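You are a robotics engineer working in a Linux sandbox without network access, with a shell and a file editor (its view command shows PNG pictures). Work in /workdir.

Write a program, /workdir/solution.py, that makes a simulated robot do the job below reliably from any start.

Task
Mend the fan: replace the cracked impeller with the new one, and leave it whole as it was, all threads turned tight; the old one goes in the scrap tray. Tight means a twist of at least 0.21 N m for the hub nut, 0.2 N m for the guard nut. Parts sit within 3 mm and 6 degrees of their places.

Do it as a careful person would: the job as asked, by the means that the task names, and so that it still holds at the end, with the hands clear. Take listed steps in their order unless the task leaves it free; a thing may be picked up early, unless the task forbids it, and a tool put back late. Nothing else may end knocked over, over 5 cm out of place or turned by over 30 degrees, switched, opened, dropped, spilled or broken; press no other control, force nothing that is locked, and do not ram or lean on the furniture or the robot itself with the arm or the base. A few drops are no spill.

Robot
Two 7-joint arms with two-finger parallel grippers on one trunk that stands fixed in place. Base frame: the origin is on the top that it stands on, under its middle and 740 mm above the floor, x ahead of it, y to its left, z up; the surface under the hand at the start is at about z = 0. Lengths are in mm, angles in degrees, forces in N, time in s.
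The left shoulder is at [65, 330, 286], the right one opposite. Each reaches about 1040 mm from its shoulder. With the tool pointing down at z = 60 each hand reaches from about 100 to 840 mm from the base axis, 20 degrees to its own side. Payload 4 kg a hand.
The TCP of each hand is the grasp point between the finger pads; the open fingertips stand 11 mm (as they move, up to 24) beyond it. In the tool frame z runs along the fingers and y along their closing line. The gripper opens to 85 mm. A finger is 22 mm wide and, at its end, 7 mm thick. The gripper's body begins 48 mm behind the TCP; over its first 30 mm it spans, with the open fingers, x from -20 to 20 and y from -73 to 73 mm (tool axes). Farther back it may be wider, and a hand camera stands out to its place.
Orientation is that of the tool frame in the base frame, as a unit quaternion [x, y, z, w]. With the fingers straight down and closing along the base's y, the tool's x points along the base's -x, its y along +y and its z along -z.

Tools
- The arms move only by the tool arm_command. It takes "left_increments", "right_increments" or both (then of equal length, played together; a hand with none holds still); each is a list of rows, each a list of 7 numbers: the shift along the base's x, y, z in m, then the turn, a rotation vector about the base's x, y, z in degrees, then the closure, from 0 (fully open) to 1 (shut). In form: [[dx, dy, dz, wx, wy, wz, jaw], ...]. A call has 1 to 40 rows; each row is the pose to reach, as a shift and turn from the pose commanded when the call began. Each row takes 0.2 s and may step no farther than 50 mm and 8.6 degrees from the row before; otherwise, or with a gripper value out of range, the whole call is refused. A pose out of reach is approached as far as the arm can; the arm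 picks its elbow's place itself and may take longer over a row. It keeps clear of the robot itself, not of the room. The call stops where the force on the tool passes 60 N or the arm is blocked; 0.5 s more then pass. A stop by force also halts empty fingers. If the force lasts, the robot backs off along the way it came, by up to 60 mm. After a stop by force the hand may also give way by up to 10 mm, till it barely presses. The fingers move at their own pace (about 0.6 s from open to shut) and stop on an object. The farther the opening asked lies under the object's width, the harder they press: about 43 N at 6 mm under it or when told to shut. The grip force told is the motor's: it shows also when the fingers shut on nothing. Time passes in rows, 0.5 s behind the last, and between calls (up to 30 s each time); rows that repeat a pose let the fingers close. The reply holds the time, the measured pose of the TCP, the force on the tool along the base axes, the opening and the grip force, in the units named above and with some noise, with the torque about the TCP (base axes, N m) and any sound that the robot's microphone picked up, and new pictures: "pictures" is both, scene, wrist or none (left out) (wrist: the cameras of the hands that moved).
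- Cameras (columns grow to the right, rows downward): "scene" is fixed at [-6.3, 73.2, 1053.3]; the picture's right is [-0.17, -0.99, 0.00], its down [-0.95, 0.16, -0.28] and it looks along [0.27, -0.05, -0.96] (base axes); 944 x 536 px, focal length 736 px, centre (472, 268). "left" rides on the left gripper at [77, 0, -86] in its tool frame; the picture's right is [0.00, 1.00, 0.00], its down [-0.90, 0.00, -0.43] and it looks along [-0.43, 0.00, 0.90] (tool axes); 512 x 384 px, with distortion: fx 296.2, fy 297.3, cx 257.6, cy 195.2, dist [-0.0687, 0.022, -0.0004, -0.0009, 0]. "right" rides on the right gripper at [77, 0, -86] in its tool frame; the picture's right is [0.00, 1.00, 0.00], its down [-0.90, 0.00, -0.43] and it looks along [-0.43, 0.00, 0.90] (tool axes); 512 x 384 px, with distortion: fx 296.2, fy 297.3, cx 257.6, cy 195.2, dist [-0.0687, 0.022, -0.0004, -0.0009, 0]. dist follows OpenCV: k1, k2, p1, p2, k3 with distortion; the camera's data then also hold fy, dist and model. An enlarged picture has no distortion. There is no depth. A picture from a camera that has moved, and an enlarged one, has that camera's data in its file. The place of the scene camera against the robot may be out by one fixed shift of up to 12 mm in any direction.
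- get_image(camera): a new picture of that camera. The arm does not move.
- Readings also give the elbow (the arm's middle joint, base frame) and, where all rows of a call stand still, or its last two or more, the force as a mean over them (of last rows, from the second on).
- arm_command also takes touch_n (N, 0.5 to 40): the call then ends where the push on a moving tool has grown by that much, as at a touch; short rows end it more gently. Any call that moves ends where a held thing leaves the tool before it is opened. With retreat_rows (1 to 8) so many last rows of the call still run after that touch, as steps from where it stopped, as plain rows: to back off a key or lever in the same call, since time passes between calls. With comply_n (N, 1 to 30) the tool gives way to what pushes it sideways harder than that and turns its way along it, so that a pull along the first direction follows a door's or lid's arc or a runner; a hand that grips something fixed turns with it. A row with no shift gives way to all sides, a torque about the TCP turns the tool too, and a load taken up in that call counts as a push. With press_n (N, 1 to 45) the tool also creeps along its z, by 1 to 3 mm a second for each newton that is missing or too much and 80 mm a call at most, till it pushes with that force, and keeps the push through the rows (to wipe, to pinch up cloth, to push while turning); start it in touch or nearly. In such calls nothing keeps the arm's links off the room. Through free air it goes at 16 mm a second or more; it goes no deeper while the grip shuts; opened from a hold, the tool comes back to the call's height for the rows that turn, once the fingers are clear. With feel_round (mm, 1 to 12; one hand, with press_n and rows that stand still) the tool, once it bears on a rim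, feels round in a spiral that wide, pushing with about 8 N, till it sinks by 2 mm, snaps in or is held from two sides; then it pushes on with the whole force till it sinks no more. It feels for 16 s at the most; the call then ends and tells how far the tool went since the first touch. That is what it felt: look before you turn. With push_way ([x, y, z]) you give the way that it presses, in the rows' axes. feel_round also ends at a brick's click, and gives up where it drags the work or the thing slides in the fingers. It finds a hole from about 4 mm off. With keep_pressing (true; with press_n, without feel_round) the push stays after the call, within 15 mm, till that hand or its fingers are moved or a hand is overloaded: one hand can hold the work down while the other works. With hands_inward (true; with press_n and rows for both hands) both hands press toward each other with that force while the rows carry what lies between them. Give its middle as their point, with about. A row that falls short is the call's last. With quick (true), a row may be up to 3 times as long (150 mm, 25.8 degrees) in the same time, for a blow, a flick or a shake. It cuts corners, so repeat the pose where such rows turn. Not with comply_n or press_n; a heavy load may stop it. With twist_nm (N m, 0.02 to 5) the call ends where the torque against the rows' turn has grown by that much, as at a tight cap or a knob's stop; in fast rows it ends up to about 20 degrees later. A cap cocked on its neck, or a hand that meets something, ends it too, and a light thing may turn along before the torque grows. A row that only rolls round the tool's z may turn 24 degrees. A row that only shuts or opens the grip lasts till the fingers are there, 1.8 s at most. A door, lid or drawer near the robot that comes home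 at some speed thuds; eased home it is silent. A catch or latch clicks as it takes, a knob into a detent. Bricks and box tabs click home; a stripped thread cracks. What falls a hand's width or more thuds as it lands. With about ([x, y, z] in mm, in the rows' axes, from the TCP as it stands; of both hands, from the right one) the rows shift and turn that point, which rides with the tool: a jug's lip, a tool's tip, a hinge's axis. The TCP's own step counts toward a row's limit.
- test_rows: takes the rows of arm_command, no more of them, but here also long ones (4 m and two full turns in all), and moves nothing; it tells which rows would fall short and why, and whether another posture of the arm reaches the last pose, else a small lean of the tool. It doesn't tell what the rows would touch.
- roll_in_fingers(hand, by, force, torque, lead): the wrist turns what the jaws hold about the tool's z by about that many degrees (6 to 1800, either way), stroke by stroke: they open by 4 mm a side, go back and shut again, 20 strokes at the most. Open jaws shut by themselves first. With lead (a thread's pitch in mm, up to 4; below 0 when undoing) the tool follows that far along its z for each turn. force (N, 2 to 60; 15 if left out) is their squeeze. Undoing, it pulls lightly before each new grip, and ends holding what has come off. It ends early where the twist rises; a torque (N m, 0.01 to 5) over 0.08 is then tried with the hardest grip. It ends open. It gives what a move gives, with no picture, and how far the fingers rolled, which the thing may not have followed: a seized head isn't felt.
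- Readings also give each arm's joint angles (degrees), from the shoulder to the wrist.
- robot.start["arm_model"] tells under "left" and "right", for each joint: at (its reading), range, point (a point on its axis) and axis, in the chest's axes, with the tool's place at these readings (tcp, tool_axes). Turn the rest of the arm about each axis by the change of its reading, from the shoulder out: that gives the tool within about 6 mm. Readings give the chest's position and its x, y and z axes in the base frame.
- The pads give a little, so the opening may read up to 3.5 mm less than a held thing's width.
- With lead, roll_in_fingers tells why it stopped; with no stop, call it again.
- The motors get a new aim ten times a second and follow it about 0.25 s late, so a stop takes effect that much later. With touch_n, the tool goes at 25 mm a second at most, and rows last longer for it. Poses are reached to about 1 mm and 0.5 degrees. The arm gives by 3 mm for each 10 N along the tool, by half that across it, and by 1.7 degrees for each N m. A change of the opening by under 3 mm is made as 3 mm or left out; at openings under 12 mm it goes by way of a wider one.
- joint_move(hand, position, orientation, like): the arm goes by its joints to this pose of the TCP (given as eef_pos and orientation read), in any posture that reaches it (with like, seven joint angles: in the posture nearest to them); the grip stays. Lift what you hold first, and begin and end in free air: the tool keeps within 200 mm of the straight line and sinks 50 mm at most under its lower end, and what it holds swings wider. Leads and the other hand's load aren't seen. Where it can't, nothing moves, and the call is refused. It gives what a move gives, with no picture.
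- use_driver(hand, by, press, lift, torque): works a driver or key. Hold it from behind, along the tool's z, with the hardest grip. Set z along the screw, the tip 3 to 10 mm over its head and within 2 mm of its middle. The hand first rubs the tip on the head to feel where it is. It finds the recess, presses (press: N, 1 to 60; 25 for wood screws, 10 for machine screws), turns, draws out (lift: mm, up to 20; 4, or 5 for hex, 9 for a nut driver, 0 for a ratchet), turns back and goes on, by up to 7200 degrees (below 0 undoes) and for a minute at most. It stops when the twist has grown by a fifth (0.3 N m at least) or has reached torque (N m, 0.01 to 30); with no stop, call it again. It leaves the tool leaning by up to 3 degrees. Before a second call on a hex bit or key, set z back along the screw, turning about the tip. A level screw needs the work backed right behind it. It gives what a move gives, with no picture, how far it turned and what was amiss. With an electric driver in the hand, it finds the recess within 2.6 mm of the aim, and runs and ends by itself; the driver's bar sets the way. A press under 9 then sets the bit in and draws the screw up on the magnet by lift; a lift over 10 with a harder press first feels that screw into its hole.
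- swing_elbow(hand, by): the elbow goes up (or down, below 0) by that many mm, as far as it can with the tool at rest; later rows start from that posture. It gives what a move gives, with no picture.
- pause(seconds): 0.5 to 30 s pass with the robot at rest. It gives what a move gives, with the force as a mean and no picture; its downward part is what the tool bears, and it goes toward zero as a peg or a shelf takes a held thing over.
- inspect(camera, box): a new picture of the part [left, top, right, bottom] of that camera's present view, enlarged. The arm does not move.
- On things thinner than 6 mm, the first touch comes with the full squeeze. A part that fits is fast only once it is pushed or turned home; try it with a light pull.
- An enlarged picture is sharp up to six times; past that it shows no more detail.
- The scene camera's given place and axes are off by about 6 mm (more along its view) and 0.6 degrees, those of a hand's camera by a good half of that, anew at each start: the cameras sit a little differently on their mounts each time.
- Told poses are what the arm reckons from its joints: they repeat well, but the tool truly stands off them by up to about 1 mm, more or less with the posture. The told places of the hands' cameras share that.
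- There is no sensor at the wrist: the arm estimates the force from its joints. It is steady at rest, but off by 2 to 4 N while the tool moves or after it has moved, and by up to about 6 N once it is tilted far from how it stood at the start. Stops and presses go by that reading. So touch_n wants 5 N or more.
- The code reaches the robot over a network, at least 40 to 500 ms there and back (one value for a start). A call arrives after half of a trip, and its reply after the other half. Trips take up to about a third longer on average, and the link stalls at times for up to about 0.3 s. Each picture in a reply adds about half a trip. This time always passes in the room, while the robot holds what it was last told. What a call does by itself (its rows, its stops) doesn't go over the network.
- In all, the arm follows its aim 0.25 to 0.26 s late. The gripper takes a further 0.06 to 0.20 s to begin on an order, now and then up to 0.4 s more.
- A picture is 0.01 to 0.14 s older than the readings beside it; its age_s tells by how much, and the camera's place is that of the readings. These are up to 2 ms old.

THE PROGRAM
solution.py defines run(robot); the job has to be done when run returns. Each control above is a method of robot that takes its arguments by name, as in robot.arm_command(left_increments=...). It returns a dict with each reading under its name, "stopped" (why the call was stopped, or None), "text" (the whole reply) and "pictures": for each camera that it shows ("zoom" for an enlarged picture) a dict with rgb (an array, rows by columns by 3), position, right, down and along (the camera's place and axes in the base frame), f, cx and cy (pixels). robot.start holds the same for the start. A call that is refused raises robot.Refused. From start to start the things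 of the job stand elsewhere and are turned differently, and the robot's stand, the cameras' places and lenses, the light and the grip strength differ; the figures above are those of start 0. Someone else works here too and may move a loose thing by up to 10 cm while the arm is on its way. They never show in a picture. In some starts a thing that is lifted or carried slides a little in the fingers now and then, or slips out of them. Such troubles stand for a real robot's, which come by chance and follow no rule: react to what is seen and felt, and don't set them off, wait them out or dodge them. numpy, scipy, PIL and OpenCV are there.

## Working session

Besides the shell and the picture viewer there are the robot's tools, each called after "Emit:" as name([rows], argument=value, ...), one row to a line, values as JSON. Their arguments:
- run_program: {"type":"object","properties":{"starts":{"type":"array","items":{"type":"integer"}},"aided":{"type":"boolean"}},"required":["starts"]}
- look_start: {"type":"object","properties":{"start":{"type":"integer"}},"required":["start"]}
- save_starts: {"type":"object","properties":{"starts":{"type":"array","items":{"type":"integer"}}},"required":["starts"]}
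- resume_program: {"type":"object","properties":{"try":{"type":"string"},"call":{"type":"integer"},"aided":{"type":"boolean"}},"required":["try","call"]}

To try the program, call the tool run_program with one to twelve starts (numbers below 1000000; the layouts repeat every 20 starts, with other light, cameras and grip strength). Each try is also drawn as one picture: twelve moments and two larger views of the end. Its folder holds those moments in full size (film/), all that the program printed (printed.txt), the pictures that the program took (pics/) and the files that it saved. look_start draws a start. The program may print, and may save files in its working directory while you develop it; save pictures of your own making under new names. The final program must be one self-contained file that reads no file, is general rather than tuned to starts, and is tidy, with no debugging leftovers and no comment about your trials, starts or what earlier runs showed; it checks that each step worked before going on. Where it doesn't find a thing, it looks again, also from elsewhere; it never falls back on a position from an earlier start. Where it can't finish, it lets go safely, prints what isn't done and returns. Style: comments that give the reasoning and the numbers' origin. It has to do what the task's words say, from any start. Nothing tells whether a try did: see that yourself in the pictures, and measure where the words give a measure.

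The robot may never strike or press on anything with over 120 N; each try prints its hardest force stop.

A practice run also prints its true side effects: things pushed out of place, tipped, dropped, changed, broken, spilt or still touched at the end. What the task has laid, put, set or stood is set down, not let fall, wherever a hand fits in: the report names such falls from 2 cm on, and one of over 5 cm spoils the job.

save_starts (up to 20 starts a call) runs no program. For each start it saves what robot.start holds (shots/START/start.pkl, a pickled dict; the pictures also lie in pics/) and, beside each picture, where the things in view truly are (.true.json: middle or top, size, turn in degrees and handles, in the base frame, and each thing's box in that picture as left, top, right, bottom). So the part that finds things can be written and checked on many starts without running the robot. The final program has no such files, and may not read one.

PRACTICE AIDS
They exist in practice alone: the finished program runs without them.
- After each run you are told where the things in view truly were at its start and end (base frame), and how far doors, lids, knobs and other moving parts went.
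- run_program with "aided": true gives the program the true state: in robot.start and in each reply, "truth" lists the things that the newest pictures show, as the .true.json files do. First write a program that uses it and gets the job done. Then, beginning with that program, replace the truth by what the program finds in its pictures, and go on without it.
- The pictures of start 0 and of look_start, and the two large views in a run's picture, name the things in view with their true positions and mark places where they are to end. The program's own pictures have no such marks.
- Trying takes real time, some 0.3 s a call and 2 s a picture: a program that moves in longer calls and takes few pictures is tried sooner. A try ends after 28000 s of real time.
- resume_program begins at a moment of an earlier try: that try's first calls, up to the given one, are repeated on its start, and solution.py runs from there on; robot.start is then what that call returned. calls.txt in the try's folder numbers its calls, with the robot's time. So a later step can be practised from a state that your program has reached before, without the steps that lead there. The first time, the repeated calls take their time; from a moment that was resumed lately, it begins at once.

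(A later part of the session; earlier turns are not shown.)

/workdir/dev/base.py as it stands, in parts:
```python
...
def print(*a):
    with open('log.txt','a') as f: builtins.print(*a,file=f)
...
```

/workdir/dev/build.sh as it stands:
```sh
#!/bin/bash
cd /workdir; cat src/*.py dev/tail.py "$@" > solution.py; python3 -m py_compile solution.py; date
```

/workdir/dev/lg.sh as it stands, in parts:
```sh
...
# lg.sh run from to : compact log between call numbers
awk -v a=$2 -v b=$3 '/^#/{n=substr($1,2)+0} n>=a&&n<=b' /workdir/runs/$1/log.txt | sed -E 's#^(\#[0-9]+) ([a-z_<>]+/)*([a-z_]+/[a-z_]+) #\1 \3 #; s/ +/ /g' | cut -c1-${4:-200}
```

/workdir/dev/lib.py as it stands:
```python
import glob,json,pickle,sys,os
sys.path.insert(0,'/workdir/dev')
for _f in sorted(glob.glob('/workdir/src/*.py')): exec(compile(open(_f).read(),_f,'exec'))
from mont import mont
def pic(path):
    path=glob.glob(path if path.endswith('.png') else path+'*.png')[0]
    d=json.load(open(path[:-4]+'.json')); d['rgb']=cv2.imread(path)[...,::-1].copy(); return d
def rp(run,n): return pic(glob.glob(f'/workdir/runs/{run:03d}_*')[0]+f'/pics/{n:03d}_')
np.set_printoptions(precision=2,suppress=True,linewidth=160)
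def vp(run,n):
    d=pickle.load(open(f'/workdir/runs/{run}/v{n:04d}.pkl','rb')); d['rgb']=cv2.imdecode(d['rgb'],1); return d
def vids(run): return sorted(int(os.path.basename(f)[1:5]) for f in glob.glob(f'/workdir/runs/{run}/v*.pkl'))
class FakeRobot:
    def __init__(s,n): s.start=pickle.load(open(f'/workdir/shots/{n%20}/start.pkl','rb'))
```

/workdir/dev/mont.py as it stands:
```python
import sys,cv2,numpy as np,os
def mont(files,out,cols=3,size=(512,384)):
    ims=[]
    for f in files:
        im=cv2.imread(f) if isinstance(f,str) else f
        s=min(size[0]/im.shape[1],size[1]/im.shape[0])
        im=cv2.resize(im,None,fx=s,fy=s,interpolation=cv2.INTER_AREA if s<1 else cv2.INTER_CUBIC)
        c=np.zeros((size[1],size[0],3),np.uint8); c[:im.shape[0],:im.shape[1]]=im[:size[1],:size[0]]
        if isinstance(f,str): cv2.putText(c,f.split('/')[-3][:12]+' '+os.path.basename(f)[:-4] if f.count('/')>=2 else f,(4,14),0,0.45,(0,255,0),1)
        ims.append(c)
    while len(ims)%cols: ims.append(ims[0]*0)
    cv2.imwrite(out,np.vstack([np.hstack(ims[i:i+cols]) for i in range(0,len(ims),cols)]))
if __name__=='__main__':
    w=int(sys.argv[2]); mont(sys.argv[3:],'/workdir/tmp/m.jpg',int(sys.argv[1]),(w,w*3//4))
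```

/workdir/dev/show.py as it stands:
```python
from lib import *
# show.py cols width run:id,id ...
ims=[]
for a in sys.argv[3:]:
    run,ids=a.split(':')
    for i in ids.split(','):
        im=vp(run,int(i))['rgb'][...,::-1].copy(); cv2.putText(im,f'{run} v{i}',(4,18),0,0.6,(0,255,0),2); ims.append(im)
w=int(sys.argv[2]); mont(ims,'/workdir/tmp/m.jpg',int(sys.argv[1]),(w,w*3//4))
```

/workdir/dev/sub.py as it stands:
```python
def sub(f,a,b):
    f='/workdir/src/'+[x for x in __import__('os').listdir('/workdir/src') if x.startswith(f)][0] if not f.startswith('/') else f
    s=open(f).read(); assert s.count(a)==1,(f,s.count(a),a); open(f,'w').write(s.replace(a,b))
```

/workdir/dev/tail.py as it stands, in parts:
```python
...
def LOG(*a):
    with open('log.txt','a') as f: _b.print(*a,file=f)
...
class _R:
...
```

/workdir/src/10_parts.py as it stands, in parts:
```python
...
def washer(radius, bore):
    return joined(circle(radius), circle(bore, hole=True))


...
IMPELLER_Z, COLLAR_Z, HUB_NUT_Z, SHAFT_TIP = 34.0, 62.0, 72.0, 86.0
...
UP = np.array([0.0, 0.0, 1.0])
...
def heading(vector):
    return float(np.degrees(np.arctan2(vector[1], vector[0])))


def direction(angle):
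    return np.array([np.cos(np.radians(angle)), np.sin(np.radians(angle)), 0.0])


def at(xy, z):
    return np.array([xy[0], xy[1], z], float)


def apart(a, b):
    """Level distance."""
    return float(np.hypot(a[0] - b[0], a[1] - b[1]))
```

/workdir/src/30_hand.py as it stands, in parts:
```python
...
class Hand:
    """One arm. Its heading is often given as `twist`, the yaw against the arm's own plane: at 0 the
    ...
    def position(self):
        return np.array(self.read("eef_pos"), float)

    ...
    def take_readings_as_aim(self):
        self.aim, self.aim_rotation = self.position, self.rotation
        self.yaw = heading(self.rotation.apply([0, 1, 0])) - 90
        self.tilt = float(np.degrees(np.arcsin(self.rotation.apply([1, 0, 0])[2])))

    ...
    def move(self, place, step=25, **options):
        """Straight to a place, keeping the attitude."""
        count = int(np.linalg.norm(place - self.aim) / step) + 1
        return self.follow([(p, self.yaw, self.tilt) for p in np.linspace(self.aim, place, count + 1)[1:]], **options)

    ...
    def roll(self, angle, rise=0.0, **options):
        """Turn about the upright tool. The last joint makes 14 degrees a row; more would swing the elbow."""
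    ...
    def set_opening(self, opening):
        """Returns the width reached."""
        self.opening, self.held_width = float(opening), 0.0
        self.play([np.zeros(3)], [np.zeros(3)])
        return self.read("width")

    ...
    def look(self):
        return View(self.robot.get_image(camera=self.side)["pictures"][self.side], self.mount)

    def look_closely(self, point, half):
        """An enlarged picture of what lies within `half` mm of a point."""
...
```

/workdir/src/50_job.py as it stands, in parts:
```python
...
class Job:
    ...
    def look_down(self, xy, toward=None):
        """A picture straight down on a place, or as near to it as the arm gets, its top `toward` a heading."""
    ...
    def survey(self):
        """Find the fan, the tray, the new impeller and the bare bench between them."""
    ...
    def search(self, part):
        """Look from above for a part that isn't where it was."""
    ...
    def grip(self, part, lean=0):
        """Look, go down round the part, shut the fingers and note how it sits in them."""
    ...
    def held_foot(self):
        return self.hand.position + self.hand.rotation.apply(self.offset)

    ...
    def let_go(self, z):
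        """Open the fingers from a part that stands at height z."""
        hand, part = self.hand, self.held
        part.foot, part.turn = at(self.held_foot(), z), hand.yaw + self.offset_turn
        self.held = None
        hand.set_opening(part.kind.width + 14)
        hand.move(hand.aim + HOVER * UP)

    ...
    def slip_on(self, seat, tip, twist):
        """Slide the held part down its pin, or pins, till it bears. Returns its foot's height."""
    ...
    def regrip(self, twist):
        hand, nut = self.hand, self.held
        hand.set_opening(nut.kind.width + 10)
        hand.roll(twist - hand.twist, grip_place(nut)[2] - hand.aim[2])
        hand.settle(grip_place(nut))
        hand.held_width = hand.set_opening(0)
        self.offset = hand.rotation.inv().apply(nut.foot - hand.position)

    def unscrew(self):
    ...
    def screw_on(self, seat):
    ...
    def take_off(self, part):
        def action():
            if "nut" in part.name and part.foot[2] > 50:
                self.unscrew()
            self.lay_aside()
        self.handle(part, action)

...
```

View /workdir/tmp/m.jpg

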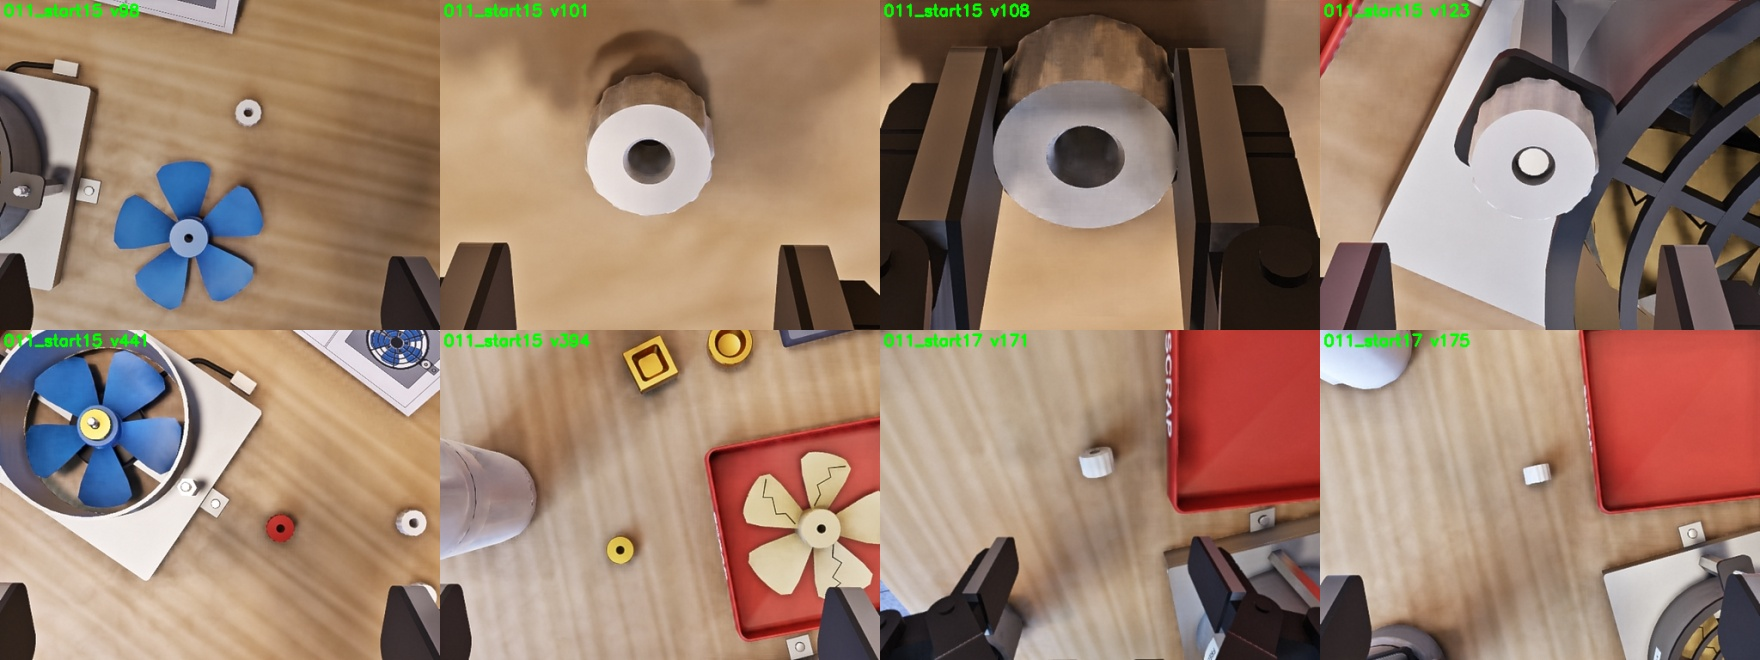

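```bash
cd /workdir/dev; python3 - <<'E'
from sub import sub
sub('10','washer(12.3, 4.25)','washer(12.25, 4.25)')
sub('10','washer(13.05, 4.2)','washer(13.25, 4.25)')
sub('10','washer(13.1, 4.3)','washer(13.25, 4.3)')
sub('10','washer(18.1, 4.3)','washer(18.25, 4.3)')
import pickle
print({n:(round(pickle.load(open(f'/workdir/shots/{n}/start.pkl','rb'))['left_eef_pos'][0]),) for n in range(20)})
E
cat > x1.py <<'E'

def truth(job,name):
    r=job.robot.get_image(camera='right'); r2=job.robot.get_image(camera='scene')
    return [t for t in r['truth']+r2['truth'] if t['name']==name]
def drop(job,part,name,dist,rng,toward):
    hand=job.hand
    hang=hand.position[2]-job.held_foot()[2]
    hand.move(at(hand.aim,(127 if part.kind.span>20 or 'guard' in name else 108)+hang))
    d=direction(toward); n=max(int(dist/25),1)
    rows=[[*(d*dist*(i+1)/n/1000),0,0,0,1.0 if i<n-1 else 0.3] for i in range(n+1)]
    hand.reply=job.robot.arm_command(right_increments=[[float(v) for v in r] for r in rows]); hand.take_readings_as_aim()
    job.held=None; hand.set_opening(85); xy=hand.aim.copy()
    job.look_down(xy); hand.look_closely(at(xy,0),163)
    ts=truth(job,name)
    if not ts: LOG('DROP',name,dist,'not seen'); return
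    ts=[t for t in ts if not any(p is not part and p.name==part.name and np.linalg.norm(p.foot+8*UP-t['centre'])<9 for p in job.bench.parts)] or ts
    t=min(ts,key=lambda t:apart(t['centre'],xy)); c=np.array(t['centre'],float)
    LOG('DROP',name,round(dist),'rel',c-job.bench.fan,'tilt',t['tilt'],'FULL',t)
    for sh in ((0,0),(-170,0),(0,170),(170,0),(0,-170)):
        job.look_down(at(c[:2]+sh,0)); hand.look_closely(c,55 if part.kind.span<20 else 130)
    part.foot=c-8*UP
def run(robot):
    r=_R(robot); job=Job(r); key=round(robot.start['left_eef_pos'][0]); rng=np.random.default_rng(key)
    try:
        job.survey(); hand=job.hand; fan=job.bench.fan
        if key==421:
            for p in (*job.nuts,job.guard): job.take_off(p)
            nut=job.hub_nut; job.grip(nut); T=lambda:hand.look()
            hand.roll(60,.2); T()
            for i in range(3): hand.roll(-10); T()
            for i in range(14): hand.roll(-4); T()
            hand.roll(-80); T()
            job.regrip(-150); job.unscrew(); T(); hand.move(hand.aim+20*UP)
            seat=at(fan,HUB_NUT_Z); nut.foot=at(seat,job.slip_on(seat,SHAFT_TIP,0)); T(); Hand.torque=lambda s:0; job.screw_on(seat); T()
            nut.foot=seat.copy(); job.grip(nut); hand.roll(60,.2); T()
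            for i in range(2): hand.roll(-10); T()
            for i in range(14): hand.roll(-4); T()
            hand.roll(-80); T(); job.let_go(72)
            return
        for nut in job.nuts:
            job.grip(nut); job.unscrew(); hand.roll(-150)
            drop(job,nut,'guard nut',rng.uniform(5,90),rng,heading(nut.foot-fan)+rng.uniform(-70,70))
        if key%3==0:
            job.grip(job.guard); drop(job,job.guard,'fan guard',rng.uniform(30,200),rng,-75); return
        job.take_off(job.guard)
        job.grip(job.hub_nut); job.unscrew(); hand.roll(-150); drop(job,job.hub_nut,'hub nut',rng.uniform(15,90),rng,rng.uniform(120,240))
        job.grip(job.collar); drop(job,job.collar,'clamp collar',rng.uniform(15,130),rng,rng.uniform(120,240))
        job.grip(job.old); drop(job,job.old,'cracked impeller',rng.uniform(20,180),rng,heading(job.bench.tray-fan))
        job.look_down(fan); hand.look_closely(fan,110)
    except Exception: LOG(_tb.format_exc())
E
./build.sh dev/x1.py
```

```text
{0: (354,), 1: (429,), 2: (421,), 3: (422,), 4: (412,), 5: (412,), 6: (414,), 7: (377,), 8: (368,), 9: (460,), 10: (356,), 11: (361,), 12: (459,), 13: (543,), 14: (454,), 15: (336,), 16: (458,), 17: (362,), 18: (405,), 19: (414,)}
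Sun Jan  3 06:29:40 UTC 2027
```

Emit:
run_program(starts=[2,1,6,12,18,3,5,7,10,11,14,16], aided=true)

```text
start 2: the program ran to its end; ended at 697 s after 410 calls; force stops 0; side effects: none; picture: runs/012_start2/film.png
truly, at the start (base frame, mm): new impeller middle [301.0, -285.0, 14.0], turned -35.0 degrees; clamp collar middle [325.0, -20.0, 67.0], turned -90.0 degrees; fan guard middle [325.0, -20.0, 111.0], turned -90.0 degrees; hub nut middle [325.0, -20.0, 79.0], turned -90.0 degrees; guard nut middle [325.0, 80.0, 113.0], turned -90.0 degrees; guard nut middle [325.0, -120.0, 113.0], turned -90.0 degrees; cracked impeller middle [325.0, -22.0, 48.0], turned -90.0 degrees; freezer fan leaflet middle [614.0, -32.0, 133.0], turned -86.0 degrees; scrap tray middle [272.0, 234.0, 14.0], turned -65.0 degrees; round punch middle [414.0, 433.0, 21.0], turned -90.0 degrees; square punch middle [476.0, 433.0, 21.0], turned -90.0 degrees; round mould middle [330.0, 418.0, 10.0], turned -78.0 degrees
truly, at the end (base frame, mm): new impeller middle [206.0, -314.0, 14.0], turned -35.0 degrees; clamp collar middle [325.0, -20.0, 67.0], turned -91.0 degrees; fan guard middle [555.0, -396.0, 11.0], turned -94.0 degrees; hub nut middle [325.0, -20.0, 79.0], turned -42.0 degrees; guard nut middle [440.0, -295.0, 8.0], turned -167.0 degrees; cracked impeller middle [325.0, -22.0, 48.0], turned -90.0 degrees; freezer fan leaflet middle [614.0, -32.0, 133.0], turned -86.0 degrees; scrap tray middle [272.0, 234.0, 14.0], turned -65.0 degrees

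start 1: the program ran to its end; ended at 441 s after 233 calls; force stops 0; side effects: none; picture: runs/012_start1/film.png
truly, at the start (base frame, mm): new impeller middle [262.0, -351.0, 14.0], turned -45.0 degrees; clamp collar middle [325.0, -20.0, 67.0], turned -90.0 degrees; fan guard middle [325.0, -20.0, 111.0], turned -90.0 degrees; hub nut middle [325.0, -20.0, 79.0], turned -90.0 degrees; guard nut middle [325.0, 80.0, 113.0], turned -90.0 degrees; guard nut middle [325.0, -120.0, 113.0], turned -90.0 degrees; cracked impeller middle [325.0, -22.0, 48.0], turned -90.0 degrees; freezer fan leaflet middle [573.0, 2.0, 133.0], turned -85.0 degrees; scrap tray middle [260.0, 261.0, 14.0], turned -96.0 degrees; round punch middle [414.0, 433.0, 21.0], turned -90.0 degrees; square punch middle [476.0, 433.0, 21.0], turned -90.0 degrees; round mould middle [330.0, 418.0, 10.0], turned -78.0 degrees; square punch middle [414.0, 495.0, 21.0], turned -90.0 degrees; round punch middle [476.0, 495.0, 21.0], turned -90.0 degrees
truly, at the end (base frame, mm): new impeller middle [262.0, -352.0, 14.0], turned -46.0 degrees; clamp collar middle [325.0, -20.0, 67.0], turned -90.0 degrees; fan guard middle [334.0, -149.0, 81.0], turned -156.0 degrees; hub nut middle [325.0, -20.0, 79.0], turned -90.0 degrees; guard nut middle [211.0, 92.0, 13.0], turned -173.0 degrees; guard nut middle [476.0, -150.0, 13.0], turned -143.0 degrees; cracked impeller middle [325.0, -22.0, 48.0], turned -90.0 degrees

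start 6: the program ran to its end; ended at 389 s after 234 calls; force stops 0; side effects: none; picture: runs/012_start6/film.png
truly, at the start (base frame, mm): new impeller middle [199.0, -261.0, 14.0], turned -86.0 degrees; clamp collar middle [325.0, -20.0, 67.0], turned -90.0 degrees; fan guard middle [325.0, -20.0, 111.0], turned -90.0 degrees; hub nut middle [325.0, -20.0, 79.0], turned -90.0 degrees; guard nut middle [325.0, 80.0, 113.0], turned -90.0 degrees; guard nut middle [325.0, -120.0, 113.0], turned -90.0 degrees; cracked impeller middle [325.0, -22.0, 48.0], turned -90.0 degrees; fan scrap top [263.0, 273.0, 4.0], turned -90.0 degrees; freezer fan leaflet middle [579.0, 32.0, 133.0], turned -90.0 degrees; scrap tray middle [263.0, 273.0, 14.0], turned -90.0 degrees; round punch middle [414.0, 433.0, 21.0], turned -90.0 degrees; square punch middle [476.0, 433.0, 21.0], turned -90.0 degrees; round mould middle [330.0, 418.0, 10.0], turned -78.0 degrees
truly, at the end (base frame, mm): new impeller middle [199.0, -261.0, 14.0], turned -86.0 degrees; clamp collar middle [325.0, -20.0, 67.0], turned -90.0 degrees; fan guard middle [345.0, -104.0, 111.0], turned -97.0 degrees; hub nut middle [325.0, -20.0, 79.0], turned -90.0 degrees; guard nut middle [321.0, 131.0, 8.0], turned -116.0 degrees; guard nut middle [295.0, -168.0, 8.0], turned 180.0 degrees; cracked impeller middle [325.0, -22.0, 48.0], turned -90.0 degrees; fan scrap top [263.0, 274.0, 4.0], turned -90.0 degrees

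start 12: the program ran to its end; ended at 425 s after 237 calls; force stops 0; side effects: none; picture: runs/012_start12/film.png
truly, at the start (base frame, mm): new impeller middle [282.0, -397.0, 14.0], turned -65.0 degrees; clamp collar middle [325.0, -120.0, 67.0], turned -90.0 degrees; fan guard middle [325.0, -120.0, 111.0], turned -90.0 degrees; hub nut middle [325.0, -120.0, 79.0], turned -90.0 degrees; guard nut middle [325.0, -20.0, 113.0], turned -90.0 degrees; guard nut middle [325.0, -220.0, 113.0], turned -90.0 degrees; cracked impeller middle [325.0, -122.0, 48.0], turned -90.0 degrees; fan scrap top [213.0, 131.0, 4.0], turned -72.0 degrees; freezer fan leaflet middle [608.0, -169.0, 133.0], turned -95.0 degrees
truly, at the end (base frame, mm): new impeller middle [282.0, -397.0, 14.0], turned -65.0 degrees; clamp collar middle [325.0, -120.0, 67.0], turned -90.0 degrees; fan guard middle [338.0, -182.0, 111.0], turned -91.0 degrees; hub nut middle [325.0, -120.0, 79.0], turned -90.0 degrees; guard nut middle [391.0, -89.0, 8.0], turned -171.0 degrees; guard nut middle [319.0, -310.0, 13.0], turned -128.0 degrees; cracked impeller middle [325.0, -122.0, 48.0], turned -90.0 degrees; fan scrap top [213.0, 131.0, 4.0], turned -72.0 degrees

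start 18: the program ran to its end; ended at 410 s after 234 calls; force stops 0; side effects: none; picture: runs/012_start18/film.png
truly, at the start (base frame, mm): new impeller middle [327.0, -230.0, 14.0], turned 126.0 degrees; clamp collar middle [325.0, 30.0, 67.0], turned -90.0 degrees; fan guard middle [325.0, 30.0, 111.0], turned -90.0 degrees; hub nut middle [325.0, 30.0, 79.0], turned -90.0 degrees; guard nut middle [325.0, 130.0, 113.0], turned -90.0 degrees; guard nut middle [325.0, -70.0, 113.0], turned -90.0 degrees; cracked impeller middle [325.0, 28.0, 48.0], turned -90.0 degrees; fan scrap top [243.0, 319.0, 4.0], turned -94.0 degrees; freezer fan leaflet middle [591.0, -37.0, 133.0], turned -80.0 degrees; scrap tray middle [243.0, 319.0, 14.0], turned -94.0 degrees; round punch middle [414.0, 483.0, 21.0], turned -90.0 degrees; square punch middle [476.0, 483.0, 21.0], turned -90.0 degrees; round mould middle [330.0, 468.0, 10.0], turned -78.0 degrees
truly, at the end (base frame, mm): new impeller middle [318.0, -235.0, 14.0], turned 120.0 degrees; clamp collar middle [325.0, 30.0, 67.0], turned -90.0 degrees; fan guard middle [411.0, -127.0, 30.0], turned -99.0 degrees; hub nut middle [325.0, 30.0, 79.0], turned -90.0 degrees; guard nut middle [280.0, 169.0, 8.0], turned -95.0 degrees; guard nut middle [272.0, -126.0, 8.0], turned -122.0 degrees; cracked impeller middle [325.0, 28.0, 48.0], turned -90.0 degrees; fan scrap top [243.0, 319.0, 4.0], turned -94.0 degrees; square mould middle [250.0, 623.0, 10.0], turned -84.0 degrees; round mould middle [250.0, 545.0, 10.0], turned -99.0 degrees; thumb nut middle [245.0, 718.0, 8.0], turned -90.0 degrees

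start 3: the program ran to its end; ended at 588 s after 347 calls; force stops 0; side effects: fan worn was dropped, not set down; picture: runs/012_start3/film.png
truly, at the start (base frame, mm): new impeller middle [315.0, -259.0, 14.0], turned 149.0 degrees; clamp collar middle [325.0, -20.0, 67.0], turned -90.0 degrees; fan guard middle [325.0, -20.0, 111.0], turned -90.0 degrees; hub nut middle [325.0, -20.0, 79.0], turned -90.0 degrees; guard nut middle [325.0, 80.0, 113.0], turned -90.0 degrees; guard nut middle [325.0, -120.0, 113.0], turned -90.0 degrees; cracked impeller middle [325.0, -22.0, 48.0], turned -90.0 degrees; fan scrap top [228.0, 241.0, 4.0], turned -97.0 degrees; freezer fan leaflet middle [567.0, -103.0, 133.0], turned -89.0 degrees; scrap tray middle [228.0, 241.0, 14.0], turned -97.0 degrees; round punch middle [414.0, 433.0, 21.0], turned -90.0 degrees; square punch middle [476.0, 433.0, 21.0], turned -90.0 degrees; round mould middle [330.0, 418.0, 10.0], turned -78.0 degrees
truly, at the end (base frame, mm):

start 5: the program ran to its end; ended at 604 s after 366 calls; force stops 0; side effects: none; picture: runs/012_start5/film.png
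truly, at the start (base frame, mm): new impeller middle [384.0, -245.0, 14.0], turned 173.0 degrees; clamp collar middle [325.0, -20.0, 67.0], turned -90.0 degrees; fan guard middle [325.0, -20.0, 111.0], turned -90.0 degrees; hub nut middle [325.0, -20.0, 79.0], turned -90.0 degrees; guard nut middle [325.0, 80.0, 113.0], turned -90.0 degrees; guard nut middle [325.0, -120.0, 113.0], turned -90.0 degrees; cracked impeller middle [325.0, -22.0, 48.0], turned -90.0 degrees; fan scrap top [337.0, 254.0, 4.0], turned -97.0 degrees; scrap tray middle [337.0, 254.0, 14.0], turned -97.0 degrees; freezer fan leaflet middle [621.0, -61.0, 133.0], turned -91.0 degrees; round punch middle [414.0, 433.0, 21.0], turned -90.0 degrees; square punch middle [476.0, 433.0, 21.0], turned -90.0 degrees; round mould middle [330.0, 418.0, 10.0], turned -78.0 degrees; square mould middle [250.0, 418.0, 10.0], turned -78.0 degrees; square punch middle [414.0, 495.0, 21.0], turned -90.0 degrees; round punch middle [476.0, 495.0, 21.0], turned -90.0 degrees
truly, at the end (base frame, mm): new impeller middle [384.0, -245.0, 14.0], turned 173.0 degrees; clamp collar middle [325.0, -19.0, 67.0], turned -87.0 degrees; fan guard middle [314.0, -461.0, 11.0], turned -117.0 degrees; hub nut middle [298.0, -74.0, 10.0], turned 102.0 degrees; guard nut middle [379.0, 121.0, 8.0], turned -134.0 degrees; guard nut middle [334.0, -186.0, 8.0], turned -131.0 degrees; cracked impeller middle [325.0, -22.0, 48.0], turned -87.0 degrees; fan scrap top [337.0, 255.0, 4.0], turned -97.0 degrees

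start 7: the program ran to its end; ended at 400 s after 215 calls; force stops 0; side effects: fan guard is still touched; picture: runs/012_start7/film.png
truly, at the start (base frame, mm): new impeller middle [279.0, -300.0, 14.0], turned 28.0 degrees; clamp collar middle [275.0, 30.0, 67.0], turned -90.0 degrees; fan guard middle [275.0, 30.0, 111.0], turned -90.0 degrees; hub nut middle [275.0, 30.0, 79.0], turned -90.0 degrees; guard nut middle [275.0, 130.0, 113.0], turned -90.0 degrees; guard nut middle [275.0, -70.0, 113.0], turned -90.0 degrees; cracked impeller middle [275.0, 28.0, 48.0], turned -90.0 degrees; fan scrap top [246.0, 304.0, 4.0], turned -99.0 degrees; freezer fan leaflet middle [533.0, 41.0, 133.0], turned -86.0 degrees; scrap tray middle [246.0, 304.0, 14.0], turned -99.0 degrees; round punch middle [364.0, 483.0, 21.0], turned -90.0 degrees; square punch middle [426.0, 483.0, 21.0], turned -90.0 degrees; round mould middle [280.0, 468.0, 10.0], turned -78.0 degrees
truly, at the end (base frame, mm): new impeller middle [279.0, -300.0, 14.0], turned 28.0 degrees; clamp collar middle [275.0, 30.0, 67.0], turned -90.0 degrees; fan guard middle [495.0, -346.0, 20.0], turned -93.0 degrees; hub nut middle [275.0, 30.0, 79.0], turned -90.0 degrees; guard nut middle [318.0, 169.0, 8.0], turned -99.0 degrees; guard nut middle [260.0, -116.0, 13.0], turned 175.0 degrees; cracked impeller middle [275.0, 28.0, 48.0], turned -90.0 degrees; fan scrap top [246.0, 305.0, 4.0], turned -99.0 degrees; freezer fan leaflet middle [533.0, 41.0, 133.0], turned -86.0 degrees; square mould middle [199.0, 623.0, 10.0], turned -84.0 degrees; round mould middle [199.0, 545.0, 10.0], turned -99.0 degrees; round mould middle [280.0, 623.0, 10.0], turned -84.0 degrees

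start 10: the program ran to its end; ended at 689 s after 380 calls; force stops 0; side effects: fan worn was dropped, not set down; picture: runs/012_start10/film.png
truly, at the start (base frame, mm): new impeller middle [282.0, -257.0, 14.0], turned 119.0 degrees; clamp collar middle [325.0, -20.0, 67.0], turned -90.0 degrees; fan guard middle [325.0, -20.0, 111.0], turned -90.0 degrees; hub nut middle [325.0, -20.0, 79.0], turned -90.0 degrees; guard nut middle [325.0, 80.0, 113.0], turned -90.0 degrees; guard nut middle [325.0, -120.0, 113.0], turned -90.0 degrees; cracked impeller middle [325.0, -22.0, 48.0], turned -90.0 degrees; fan scrap top [296.0, 241.0, 4.0], turned -86.0 degrees; scrap tray middle [296.0, 241.0, 14.0], turned -86.0 degrees; freezer fan leaflet middle [613.0, -99.0, 133.0], turned -87.0 degrees
truly, at the end (base frame, mm): new impeller middle [282.0, -257.0, 14.0], turned 119.0 degrees; clamp collar middle [189.0, 124.0, 5.0], turned -120.0 degrees; fan guard middle [425.0, -430.0, 11.0], turned -105.0 degrees; hub nut middle [281.0, 30.0, 14.0], turned -176.0 degrees; guard nut middle [351.0, 122.0, 8.0], turned -106.0 degrees; guard nut middle [280.0, -160.0, 8.0], turned 113.0 degrees; cracked impeller middle [289.0, 220.0, 27.0], turned -133.0 degrees; fan scrap top [296.0, 241.0, 4.0], turned -86.0 degrees

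start 11: the program ran to its end; ended at 601 s after 318 calls; force stops 0; side effects: none; picture: runs/012_start11/film.png
truly, at the start (base frame, mm): new impeller middle [290.0, -351.0, 14.0], turned 91.0 degrees; clamp collar middle [275.0, -70.0, 67.0], turned -90.0 degrees; fan guard middle [275.0, -70.0, 111.0], turned -90.0 degrees; hub nut middle [275.0, -70.0, 79.0], turned -90.0 degrees; guard nut middle [275.0, 30.0, 113.0], turned -90.0 degrees; guard nut middle [275.0, -170.0, 113.0], turned -90.0 degrees; cracked impeller middle [275.0, -72.0, 48.0], turned -90.0 degrees; fan scrap top [336.0, 218.0, 4.0], turned -93.0 degrees; freezer fan leaflet middle [573.0, -69.0, 133.0], turned -90.0 degrees; scrap tray middle [336.0, 218.0, 14.0], turned -93.0 degrees; round punch middle [364.0, 383.0, 21.0], turned -90.0 degrees; square punch middle [426.0, 383.0, 21.0], turned -90.0 degrees; round mould middle [280.0, 368.0, 10.0], turned -78.0 degrees
truly, at the end (base frame, mm):

start 14: the program ran to its end; ended at 737 s after 383 calls; force stops 0; side effects: none; picture: runs/012_start14/film.png
truly, at the start (base frame, mm): new impeller middle [363.0, -375.0, 14.0], turned 22.0 degrees; clamp collar middle [325.0, -120.0, 67.0], turned -90.0 degrees; fan guard middle [325.0, -120.0, 111.0], turned -90.0 degrees; hub nut middle [325.0, -120.0, 79.0], turned -90.0 degrees; guard nut middle [325.0, -20.0, 113.0], turned -90.0 degrees; guard nut middle [325.0, -220.0, 113.0], turned -90.0 degrees; cracked impeller middle [325.0, -122.0, 48.0], turned -90.0 degrees; fan scrap top [188.0, 146.0, 4.0], turned -67.0 degrees; freezer fan leaflet middle [570.0, -40.0, 133.0], turned -92.0 degrees
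truly, at the end (base frame, mm): new impeller middle [363.0, -375.0, 14.0], turned 22.0 degrees; clamp collar middle [165.0, -16.0, 5.0], turned -150.0 degrees; fan guard middle [555.0, -470.0, 11.0], turned -106.0 degrees; hub nut middle [266.0, -91.0, 14.0], turned -119.0 degrees; guard nut middle [384.0, 44.0, 8.0], turned -115.0 degrees; guard nut middle [320.0, -272.0, 8.0], turned -94.0 degrees; cracked impeller middle [329.0, -94.0, 70.0], turned -111.0 degrees; fan scrap top [188.0, 146.0, 4.0], turned -67.0 degrees; freezer fan leaflet middle [570.0, -40.0, 133.0], turned -92.0 degrees; thumb nut middle [245.0, 568.0, 8.0], turned -90.0 degrees

start 16: the program ran to its end; ended at 656 s after 324 calls; force stops 0; side effects: fan worn was dropped, not set down; picture: runs/012_start16/film.png
truly, at the start (base frame, mm): new impeller middle [292.0, -424.0, 14.0], turned -52.0 degrees; clamp collar middle [325.0, -120.0, 67.0], turned -90.0 degrees; fan guard middle [325.0, -120.0, 111.0], turned -90.0 degrees; hub nut middle [325.0, -120.0, 79.0], turned -90.0 degrees; guard nut middle [325.0, -20.0, 113.0], turned -90.0 degrees; guard nut middle [325.0, -220.0, 113.0], turned -90.0 degrees; cracked impeller middle [325.0, -122.0, 48.0], turned -90.0 degrees; fan scrap top [220.0, 151.0, 4.0], turned -108.0 degrees; freezer fan leaflet middle [599.0, -13.0, 133.0], turned -91.0 degrees
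truly, at the end (base frame, mm):
```

```bash
cd /workdir; for d in runs/012*; do echo "== $d g=$(grep -o ' g[0-9.]*' $d/log.txt | tr -d ' g' | sort -n | tail -1)"; grep -E '^DROP|^[a-zA-Z_.]*(Error|Stuck|Slipped)' $d/log.txt | sed 's/FULL.*//' | cut -c1-150; done; grep -h FULL runs/012_start3/log.txt | head -1
```

```text
== runs/012_start1 g=44.5
DROP guard nut 52 rel [ 150.94 -130.21   13.  ] tilt 90 
DROP guard nut 64 rel [-114.06  111.79   13.  ] tilt 90 
DROP fan guard 108 rel [   8.94 -129.21   81.  ] tilt 62 
== runs/012_start10 g=40.4
DROP guard nut 29 rel [ -45.14 -140.25    8.  ] tilt 180 
DROP guard nut 58 rel [ 25.86 141.75   8.  ] tilt 0 
DROP hub nut 45 rel [-44.14  49.75  14.  ] tilt 90 
DROP clamp collar 98 rel [-136.14  143.75    5.  ] tilt 0 
DROP cracked impeller 141 rel [-36.14 239.75  27.  ] tilt 10 
== runs/012_start11 g=39.5
DROP guard nut 37 rel [  18.05 -189.88    8.  ] tilt 180 
DROP guard nut 21.587166183453725 not seen
DROP hub nut 61.59622494319342 not seen
DROP clamp collar 65.27101514033328 not seen
DROP cracked impeller 87.509660973248 not seen
== runs/012_start12 g=39.5
DROP guard nut 79 rel [  -6.11 -189.37   13.  ] tilt 90 
DROP guard nut 32 rel [ -0.11 100.63 120.  ] tilt 0 
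DROP fan guard 78 rel [ 12.89 -61.37 111.  ] tilt 0 
== runs/012_start14 g=37.6
DROP guard nut 15 rel [  -5.5  -152.07    8.  ] tilt 180 
DROP guard nut 29 rel [ 58.5  163.93   8.  ] tilt 0 
DROP hub nut 29 rel [-59.5   28.93  14.  ] tilt 90 
DROP clamp collar 96 rel [-66.5   48.93 105.  ] tilt 0 
DROP cracked impeller 24 rel [ 3.5  25.93 70.  ] tilt 51 
== runs/012_start16 g=39.4
DROP guard nut 57 rel [ -27.09 -210.81    8.  ] tilt 180 
DROP guard nut 12.66199421528924 not seen
DROP hub nut 87.75888905470104 not seen
DROP clamp collar 124.09519303174133 not seen
DROP cracked impeller 150.45972057786545 not seen
== runs/012_start18 g=51.5
DROP guard nut 80 rel [ -53.06 -156.14    8.  ] tilt 0 
DROP guard nut 64 rel [-45.06 138.86   8.  ] tilt 0 
DROP fan guard 133 rel [  85.94 -157.14   30.  ] tilt 12 
== runs/012_start2 g=40.5
== runs/012_start3 g=50.4
DROP guard nut 58 rel [  25.27 -151.26    8.  ] tilt 0 
DROP guard nut 40 rel [ 41.27 164.74   8.  ] tilt 0 
DROP hub nut 27 rel [-44.73 -38.26   8.  ] tilt 180 
DROP clamp collar 26.71769809109191 not seen
DROP cracked impeller 142.2149635623519 not seen
== runs/012_start5 g=46.5
DROP guard nut 65 rel [   9.43 -166.35    8.  ] tilt 0 
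DROP guard nut 19 rel [ 54.43 140.65   8.  ] tilt 0 
DROP hub nut 64 rel [-26.57 -54.35  10.  ] tilt 171 
== runs/012_start6 g=40.2
DROP guard nut 43 rel [ -30.05 -148.04    8.  ] tilt 180 
DROP guard nut 52 rel [ -4.05 150.96   8.  ] tilt 0 
DROP fan guard 109 rel [ 19.95 -84.04 111.  ] tilt 0 
== runs/012_start7 g=47.5
DROP guard nut 32 rel [ -15.44 -145.65   13.  ] tilt 90 
DROP guard nut 24 rel [ -0.44 100.35 120.  ] tilt 0 
DROP guard nut 58 rel [  25.27 -151.26    8.  ] tilt 0 FULL {'name': 'guard nut', 'centre': [350.0, -172.0, 8.0], 'size': [26.0, 26.0, 16.0], 'yaw': -136.0, 'tilt': 0, 'foot_top_z': [0.0, 16.0]}
```

```bash
cd /workdir; for s in 5 7; do tail -4 runs/012_start$s/log.txt | cut -c1-150; grep -A3 "left the tool" runs/012_start$s/log.txt | head -3 | cut -c1-120; done; grep -c "left the tool" runs/012_*/log.txt; grep -c TRUE runs/012_start{11,16,3}/log.txt; grep "TRUE" runs/012_start11/log.txt | tail -3;  python3 - <<'E'
import re
on=False;out=[]
for l in open('runs/012_start2/log.txt'):
    if '>> grip [, hub nut' in l: on=True; out.append('\nGRIP')
    if not on: continue
    if 'TRUE hub nut' in l: m=re.search(r', (\S+)\) (\S+)',l); out.append(f'[z{m[1][:-2]} {m[2][:-2]}]')
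    if re.match(r'#\d+ \S*(<module>|screw_on)/roll',l): out.append('T'+re.search(r'Tz (\S+)',l)[1])
print(' '.join(out))
E
python3 dev/mont.py 3 600 runs/012_start{11,16,3}/film.png
```

```text
  File "solution.py", line 914, in grip
    raise Stuck(f"the {part.name} can't be gripped")
<run_path>.Stuck: the collar can't be gripped

  File "solution.py", line 638, in free_spot
    raise Stuck(f"there is no room on the bench for the {part.name}")
<run_path>.Stuck: there is no room on the bench for the guard

runs/012_start1/log.txt:0
runs/012_start10/log.txt:0
runs/012_start11/log.txt:0
runs/012_start12/log.txt:0
runs/012_start14/log.txt:0
runs/012_start16/log.txt:0
runs/012_start18/log.txt:0
runs/012_start2/log.txt:0
runs/012_start3/log.txt:0
runs/012_start5/log.txt:0
runs/012_start6/log.txt:0
runs/012_start7/log.txt:0
runs/012_start11/log.txt:9
runs/012_start16/log.txt:9
runs/012_start3/log.txt:17
   TRUE cracked impeller (275.0, -72.0, 48.0) -90.0 0
   TRUE scrap tray (336.0, 218.0, 14.0) -93.0 0
   TRUE guard nut (293.0, -260.0, 8.0) 135.0 180

GRIP T0.04 [z80 -30] T0.16 [z80 -39] T-0.01 [z80 -50] T0.06 [z80 -59] T0.17 [z80 -63] T0.09 [z80 -67] T0.14 [z80 -71] T0.1 [z79 -75] T0.19 [z79 -79] T0.12 [z79 -83] T0.36 [z79 -86] T0.16 [z79 -89] T0.36 [z79 -91] T0.55 [z79 -94] T0.5 [z79 -97] T0.63 [z79 -99] T0.59 [z79 -101] T0.35 T0.24 [z93 125] [z106 -25] [z87 -25] T0.36 T0.18 [z79 -43] 
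GRIP T0.06 [z80 1] T0.12 [z80 -8] T0.29 [z79 -17] T0.19 [z79 -22] T0.25 [z79 -26] T0.29 [z79 -28] T0.46 [z79 -31] T0.63 [z79 -34] T0.13 [z79 -37] T0.61 [z79 -39] T0.61 [z79 -41] T0.55 T0.43 T0.44 T0.34 T0.32 T0.48 [z79 -42] T0.3
```

View /workdir/runs/012_start11/film.png

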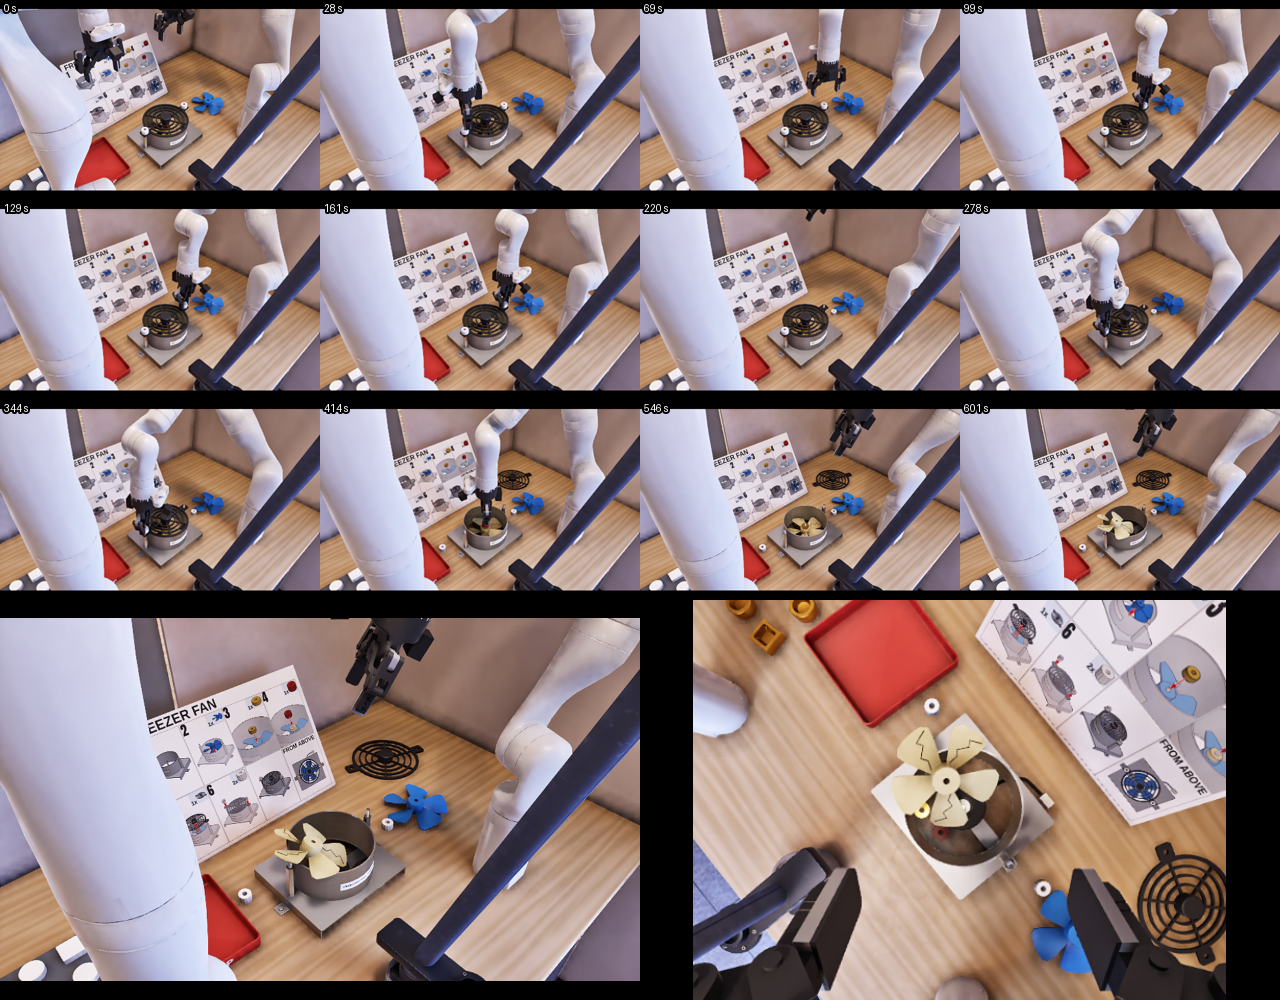

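```bash
cd /workdir; for s in 2 8 13; do echo == $s; grep -E "TRUE (hub nut|clamp|new imp)" runs/011_start$s/log.txt | tail -9 | sed 's/ *TRUE //' | tr '\n' ';'; echo; awk '/>> screw_on/{c++} c==1' runs/011_start$s/log.txt | grep -E "stroke/roll|screw_on/roll|let_go/move" | head -11| sed -E 's#^(\#[0-9]+) ([a-z_<>]+/)*([a-z_]+/[a-z_]+) #\1 \3 #; s/ +/ /g; s/q\[.*\]//; s/ e\[[^]]*\]//' | tail -5; done; head -5 runs/011_start13/calls.txt; wc -l runs/011_start13/calls.txt; grep -c '^#' runs/011_start13/log.txt
```

```text
== 2
new impeller (337.0, -271.0, 49.0) -35.0 1;new impeller (337.0, -271.0, 14.0) -36.0 0;new impeller (337.0, -272.0, 14.0) -35.0 0;new impeller (327.0, -21.0, 114.0) 1.0 1;new impeller (327.0, -19.0, 48.0) 1.0 0;clamp collar (326.0, -20.0, 104.0) -89.0 0;clamp collar (326.0, -20.0, 67.0) -89.0 0;hub nut (326.0, -20.0, 106.0) -146.0 1;hub nut (325.0, -20.0, 80.0) -145.0 0;
#478 stroke/roll t833.7 p[324.4 -20.0 99.9] F[1.2 -1.4 -1.8] Tz 0.04 w27.1 g39.4  
#484 stroke/roll t848.5 p[324.4 -19.1 100.7] F[2.2 -0.3 1.3] Tz 0.39 w27.1 g39.5  
#500 screw_on/roll t869.6 p[324.4 -19.9 97.6] F[3.7 1.6 1.8] Tz 0.39 w28.1 g39.7  
#538 screw_on/roll t914.1 p[324.9 -19.9 98.6] F[2.7 -0.2 0.5] Tz 0.46 w28.1 g40.0  
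#561 let_go/move t941.3 p[324.8 -19.7 153.9] F[3.1 1.8 0.8] Tz -0.2 w41.6 g0.0  
== 8
new impeller (229.0, -555.0, 14.0) -132.0 0;new impeller (228.0, -555.0, 14.0) -132.0 0;new impeller (327.0, -71.0, 113.0) 0.0 0;new impeller (327.0, -71.0, 48.0) 0.0 0;clamp collar (325.0, -70.0, 104.0) -91.0 0;hub nut (136.0, 139.0, 8.0) -144.0 0;hub nut (325.0, -70.0, 106.0) -180.0 0;clamp collar (324.0, -70.0, 67.0) -90.0 0;hub nut (325.0, -70.0, 80.0) -179.0 0;
#443 stroke/roll t770.9 p[324.8 -70.0 98.9] F[1.6 4.9 -3.9] Tz 0.14 w26.6 g43.6  
#450 stroke/roll t785.9 p[324.5 -70.2 99.7] F[1.0 0.9 0.1] Tz 0.49 w27.4 g43.7  
#467 screw_on/roll t807.1 p[324.5 -69.8 97.7] F[2.4 -0.3 0.4] Tz 0.67 w28.1 g44.3  
#505 screw_on/roll t849.7 p[325.1 -69.9 97.6] F[2.4 0.7 0.9] Tz 0.58 w28.1 g43.7  
#528 let_go/move t875.7 p[325.1 -69.8 153.4] F[0.1 2.4 -0.6] Tz 0.08 w41.4 g0.0  
== 13
new impeller (67.0, -748.0, 14.0) 30.0 0;new impeller (276.0, -568.0, 112.0) 72.0 0;new impeller (276.0, -567.0, 48.0) 72.0 0;clamp collar (510.0, -341.0, 5.0) -44.0 1;clamp collar (277.0, -571.0, 105.0) -91.0 1;clamp collar (276.0, -570.0, 67.0) -91.0 0;hub nut (445.0, -346.0, 8.0) -76.0 0;hub nut (276.0, -570.0, 106.0) -122.0 0;hub nut (275.0, -570.0, 80.0) -120.0 0;
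#430 stroke/roll t731.9 p[275.5 -570.4 99.0] F[-0.8 -1.4 -2.3] Tz -0.36 w27.2 g36.9  
#436 stroke/roll t745.6 p[276.2 -570.4 100.7] F[0.7 -1.9 2.0] Tz 0.38 w27.2 g36.7  
#453 screw_on/roll t765.6 p[275.1 -569.8 97.7] F[2.2 0.6 2.8] Tz 0.35 w28.0 g36.4  
#491 screw_on/roll t805.9 p[275.5 -569.3 98.8] F[-1.7 2.0 2.1] Tz 0.25 w28.0 g37.0  
#514 let_go/move t830.5 p[275.1 -569.8 153.8] F[-0.1 0.4 1.0] Tz -0.16 w41.6 g0.1  
1 2.7 s arm_command
2 8.0 s joint_move
3 9.5 s arm_command
4 15.6 s joint_move
5 15.6 s get_image
844 runs/011_start13/calls.txt
844
```

```bash
cd /workdir/dev; python3 - <<'E'
from lib import *
import re
a=[]
for s in (10,14,3,11,16):
    r=f'012_start{s}'; a.append(f'{r}:{vids(r)[-1]}')
for s in (1,6,18):
    r=f'012_start{s}'; a.append(f'{r}:{vids(r)[-9]}')
os.system('python3 show.py 4 480 '+' '.join(a))
E
```

```text
(no output)
```

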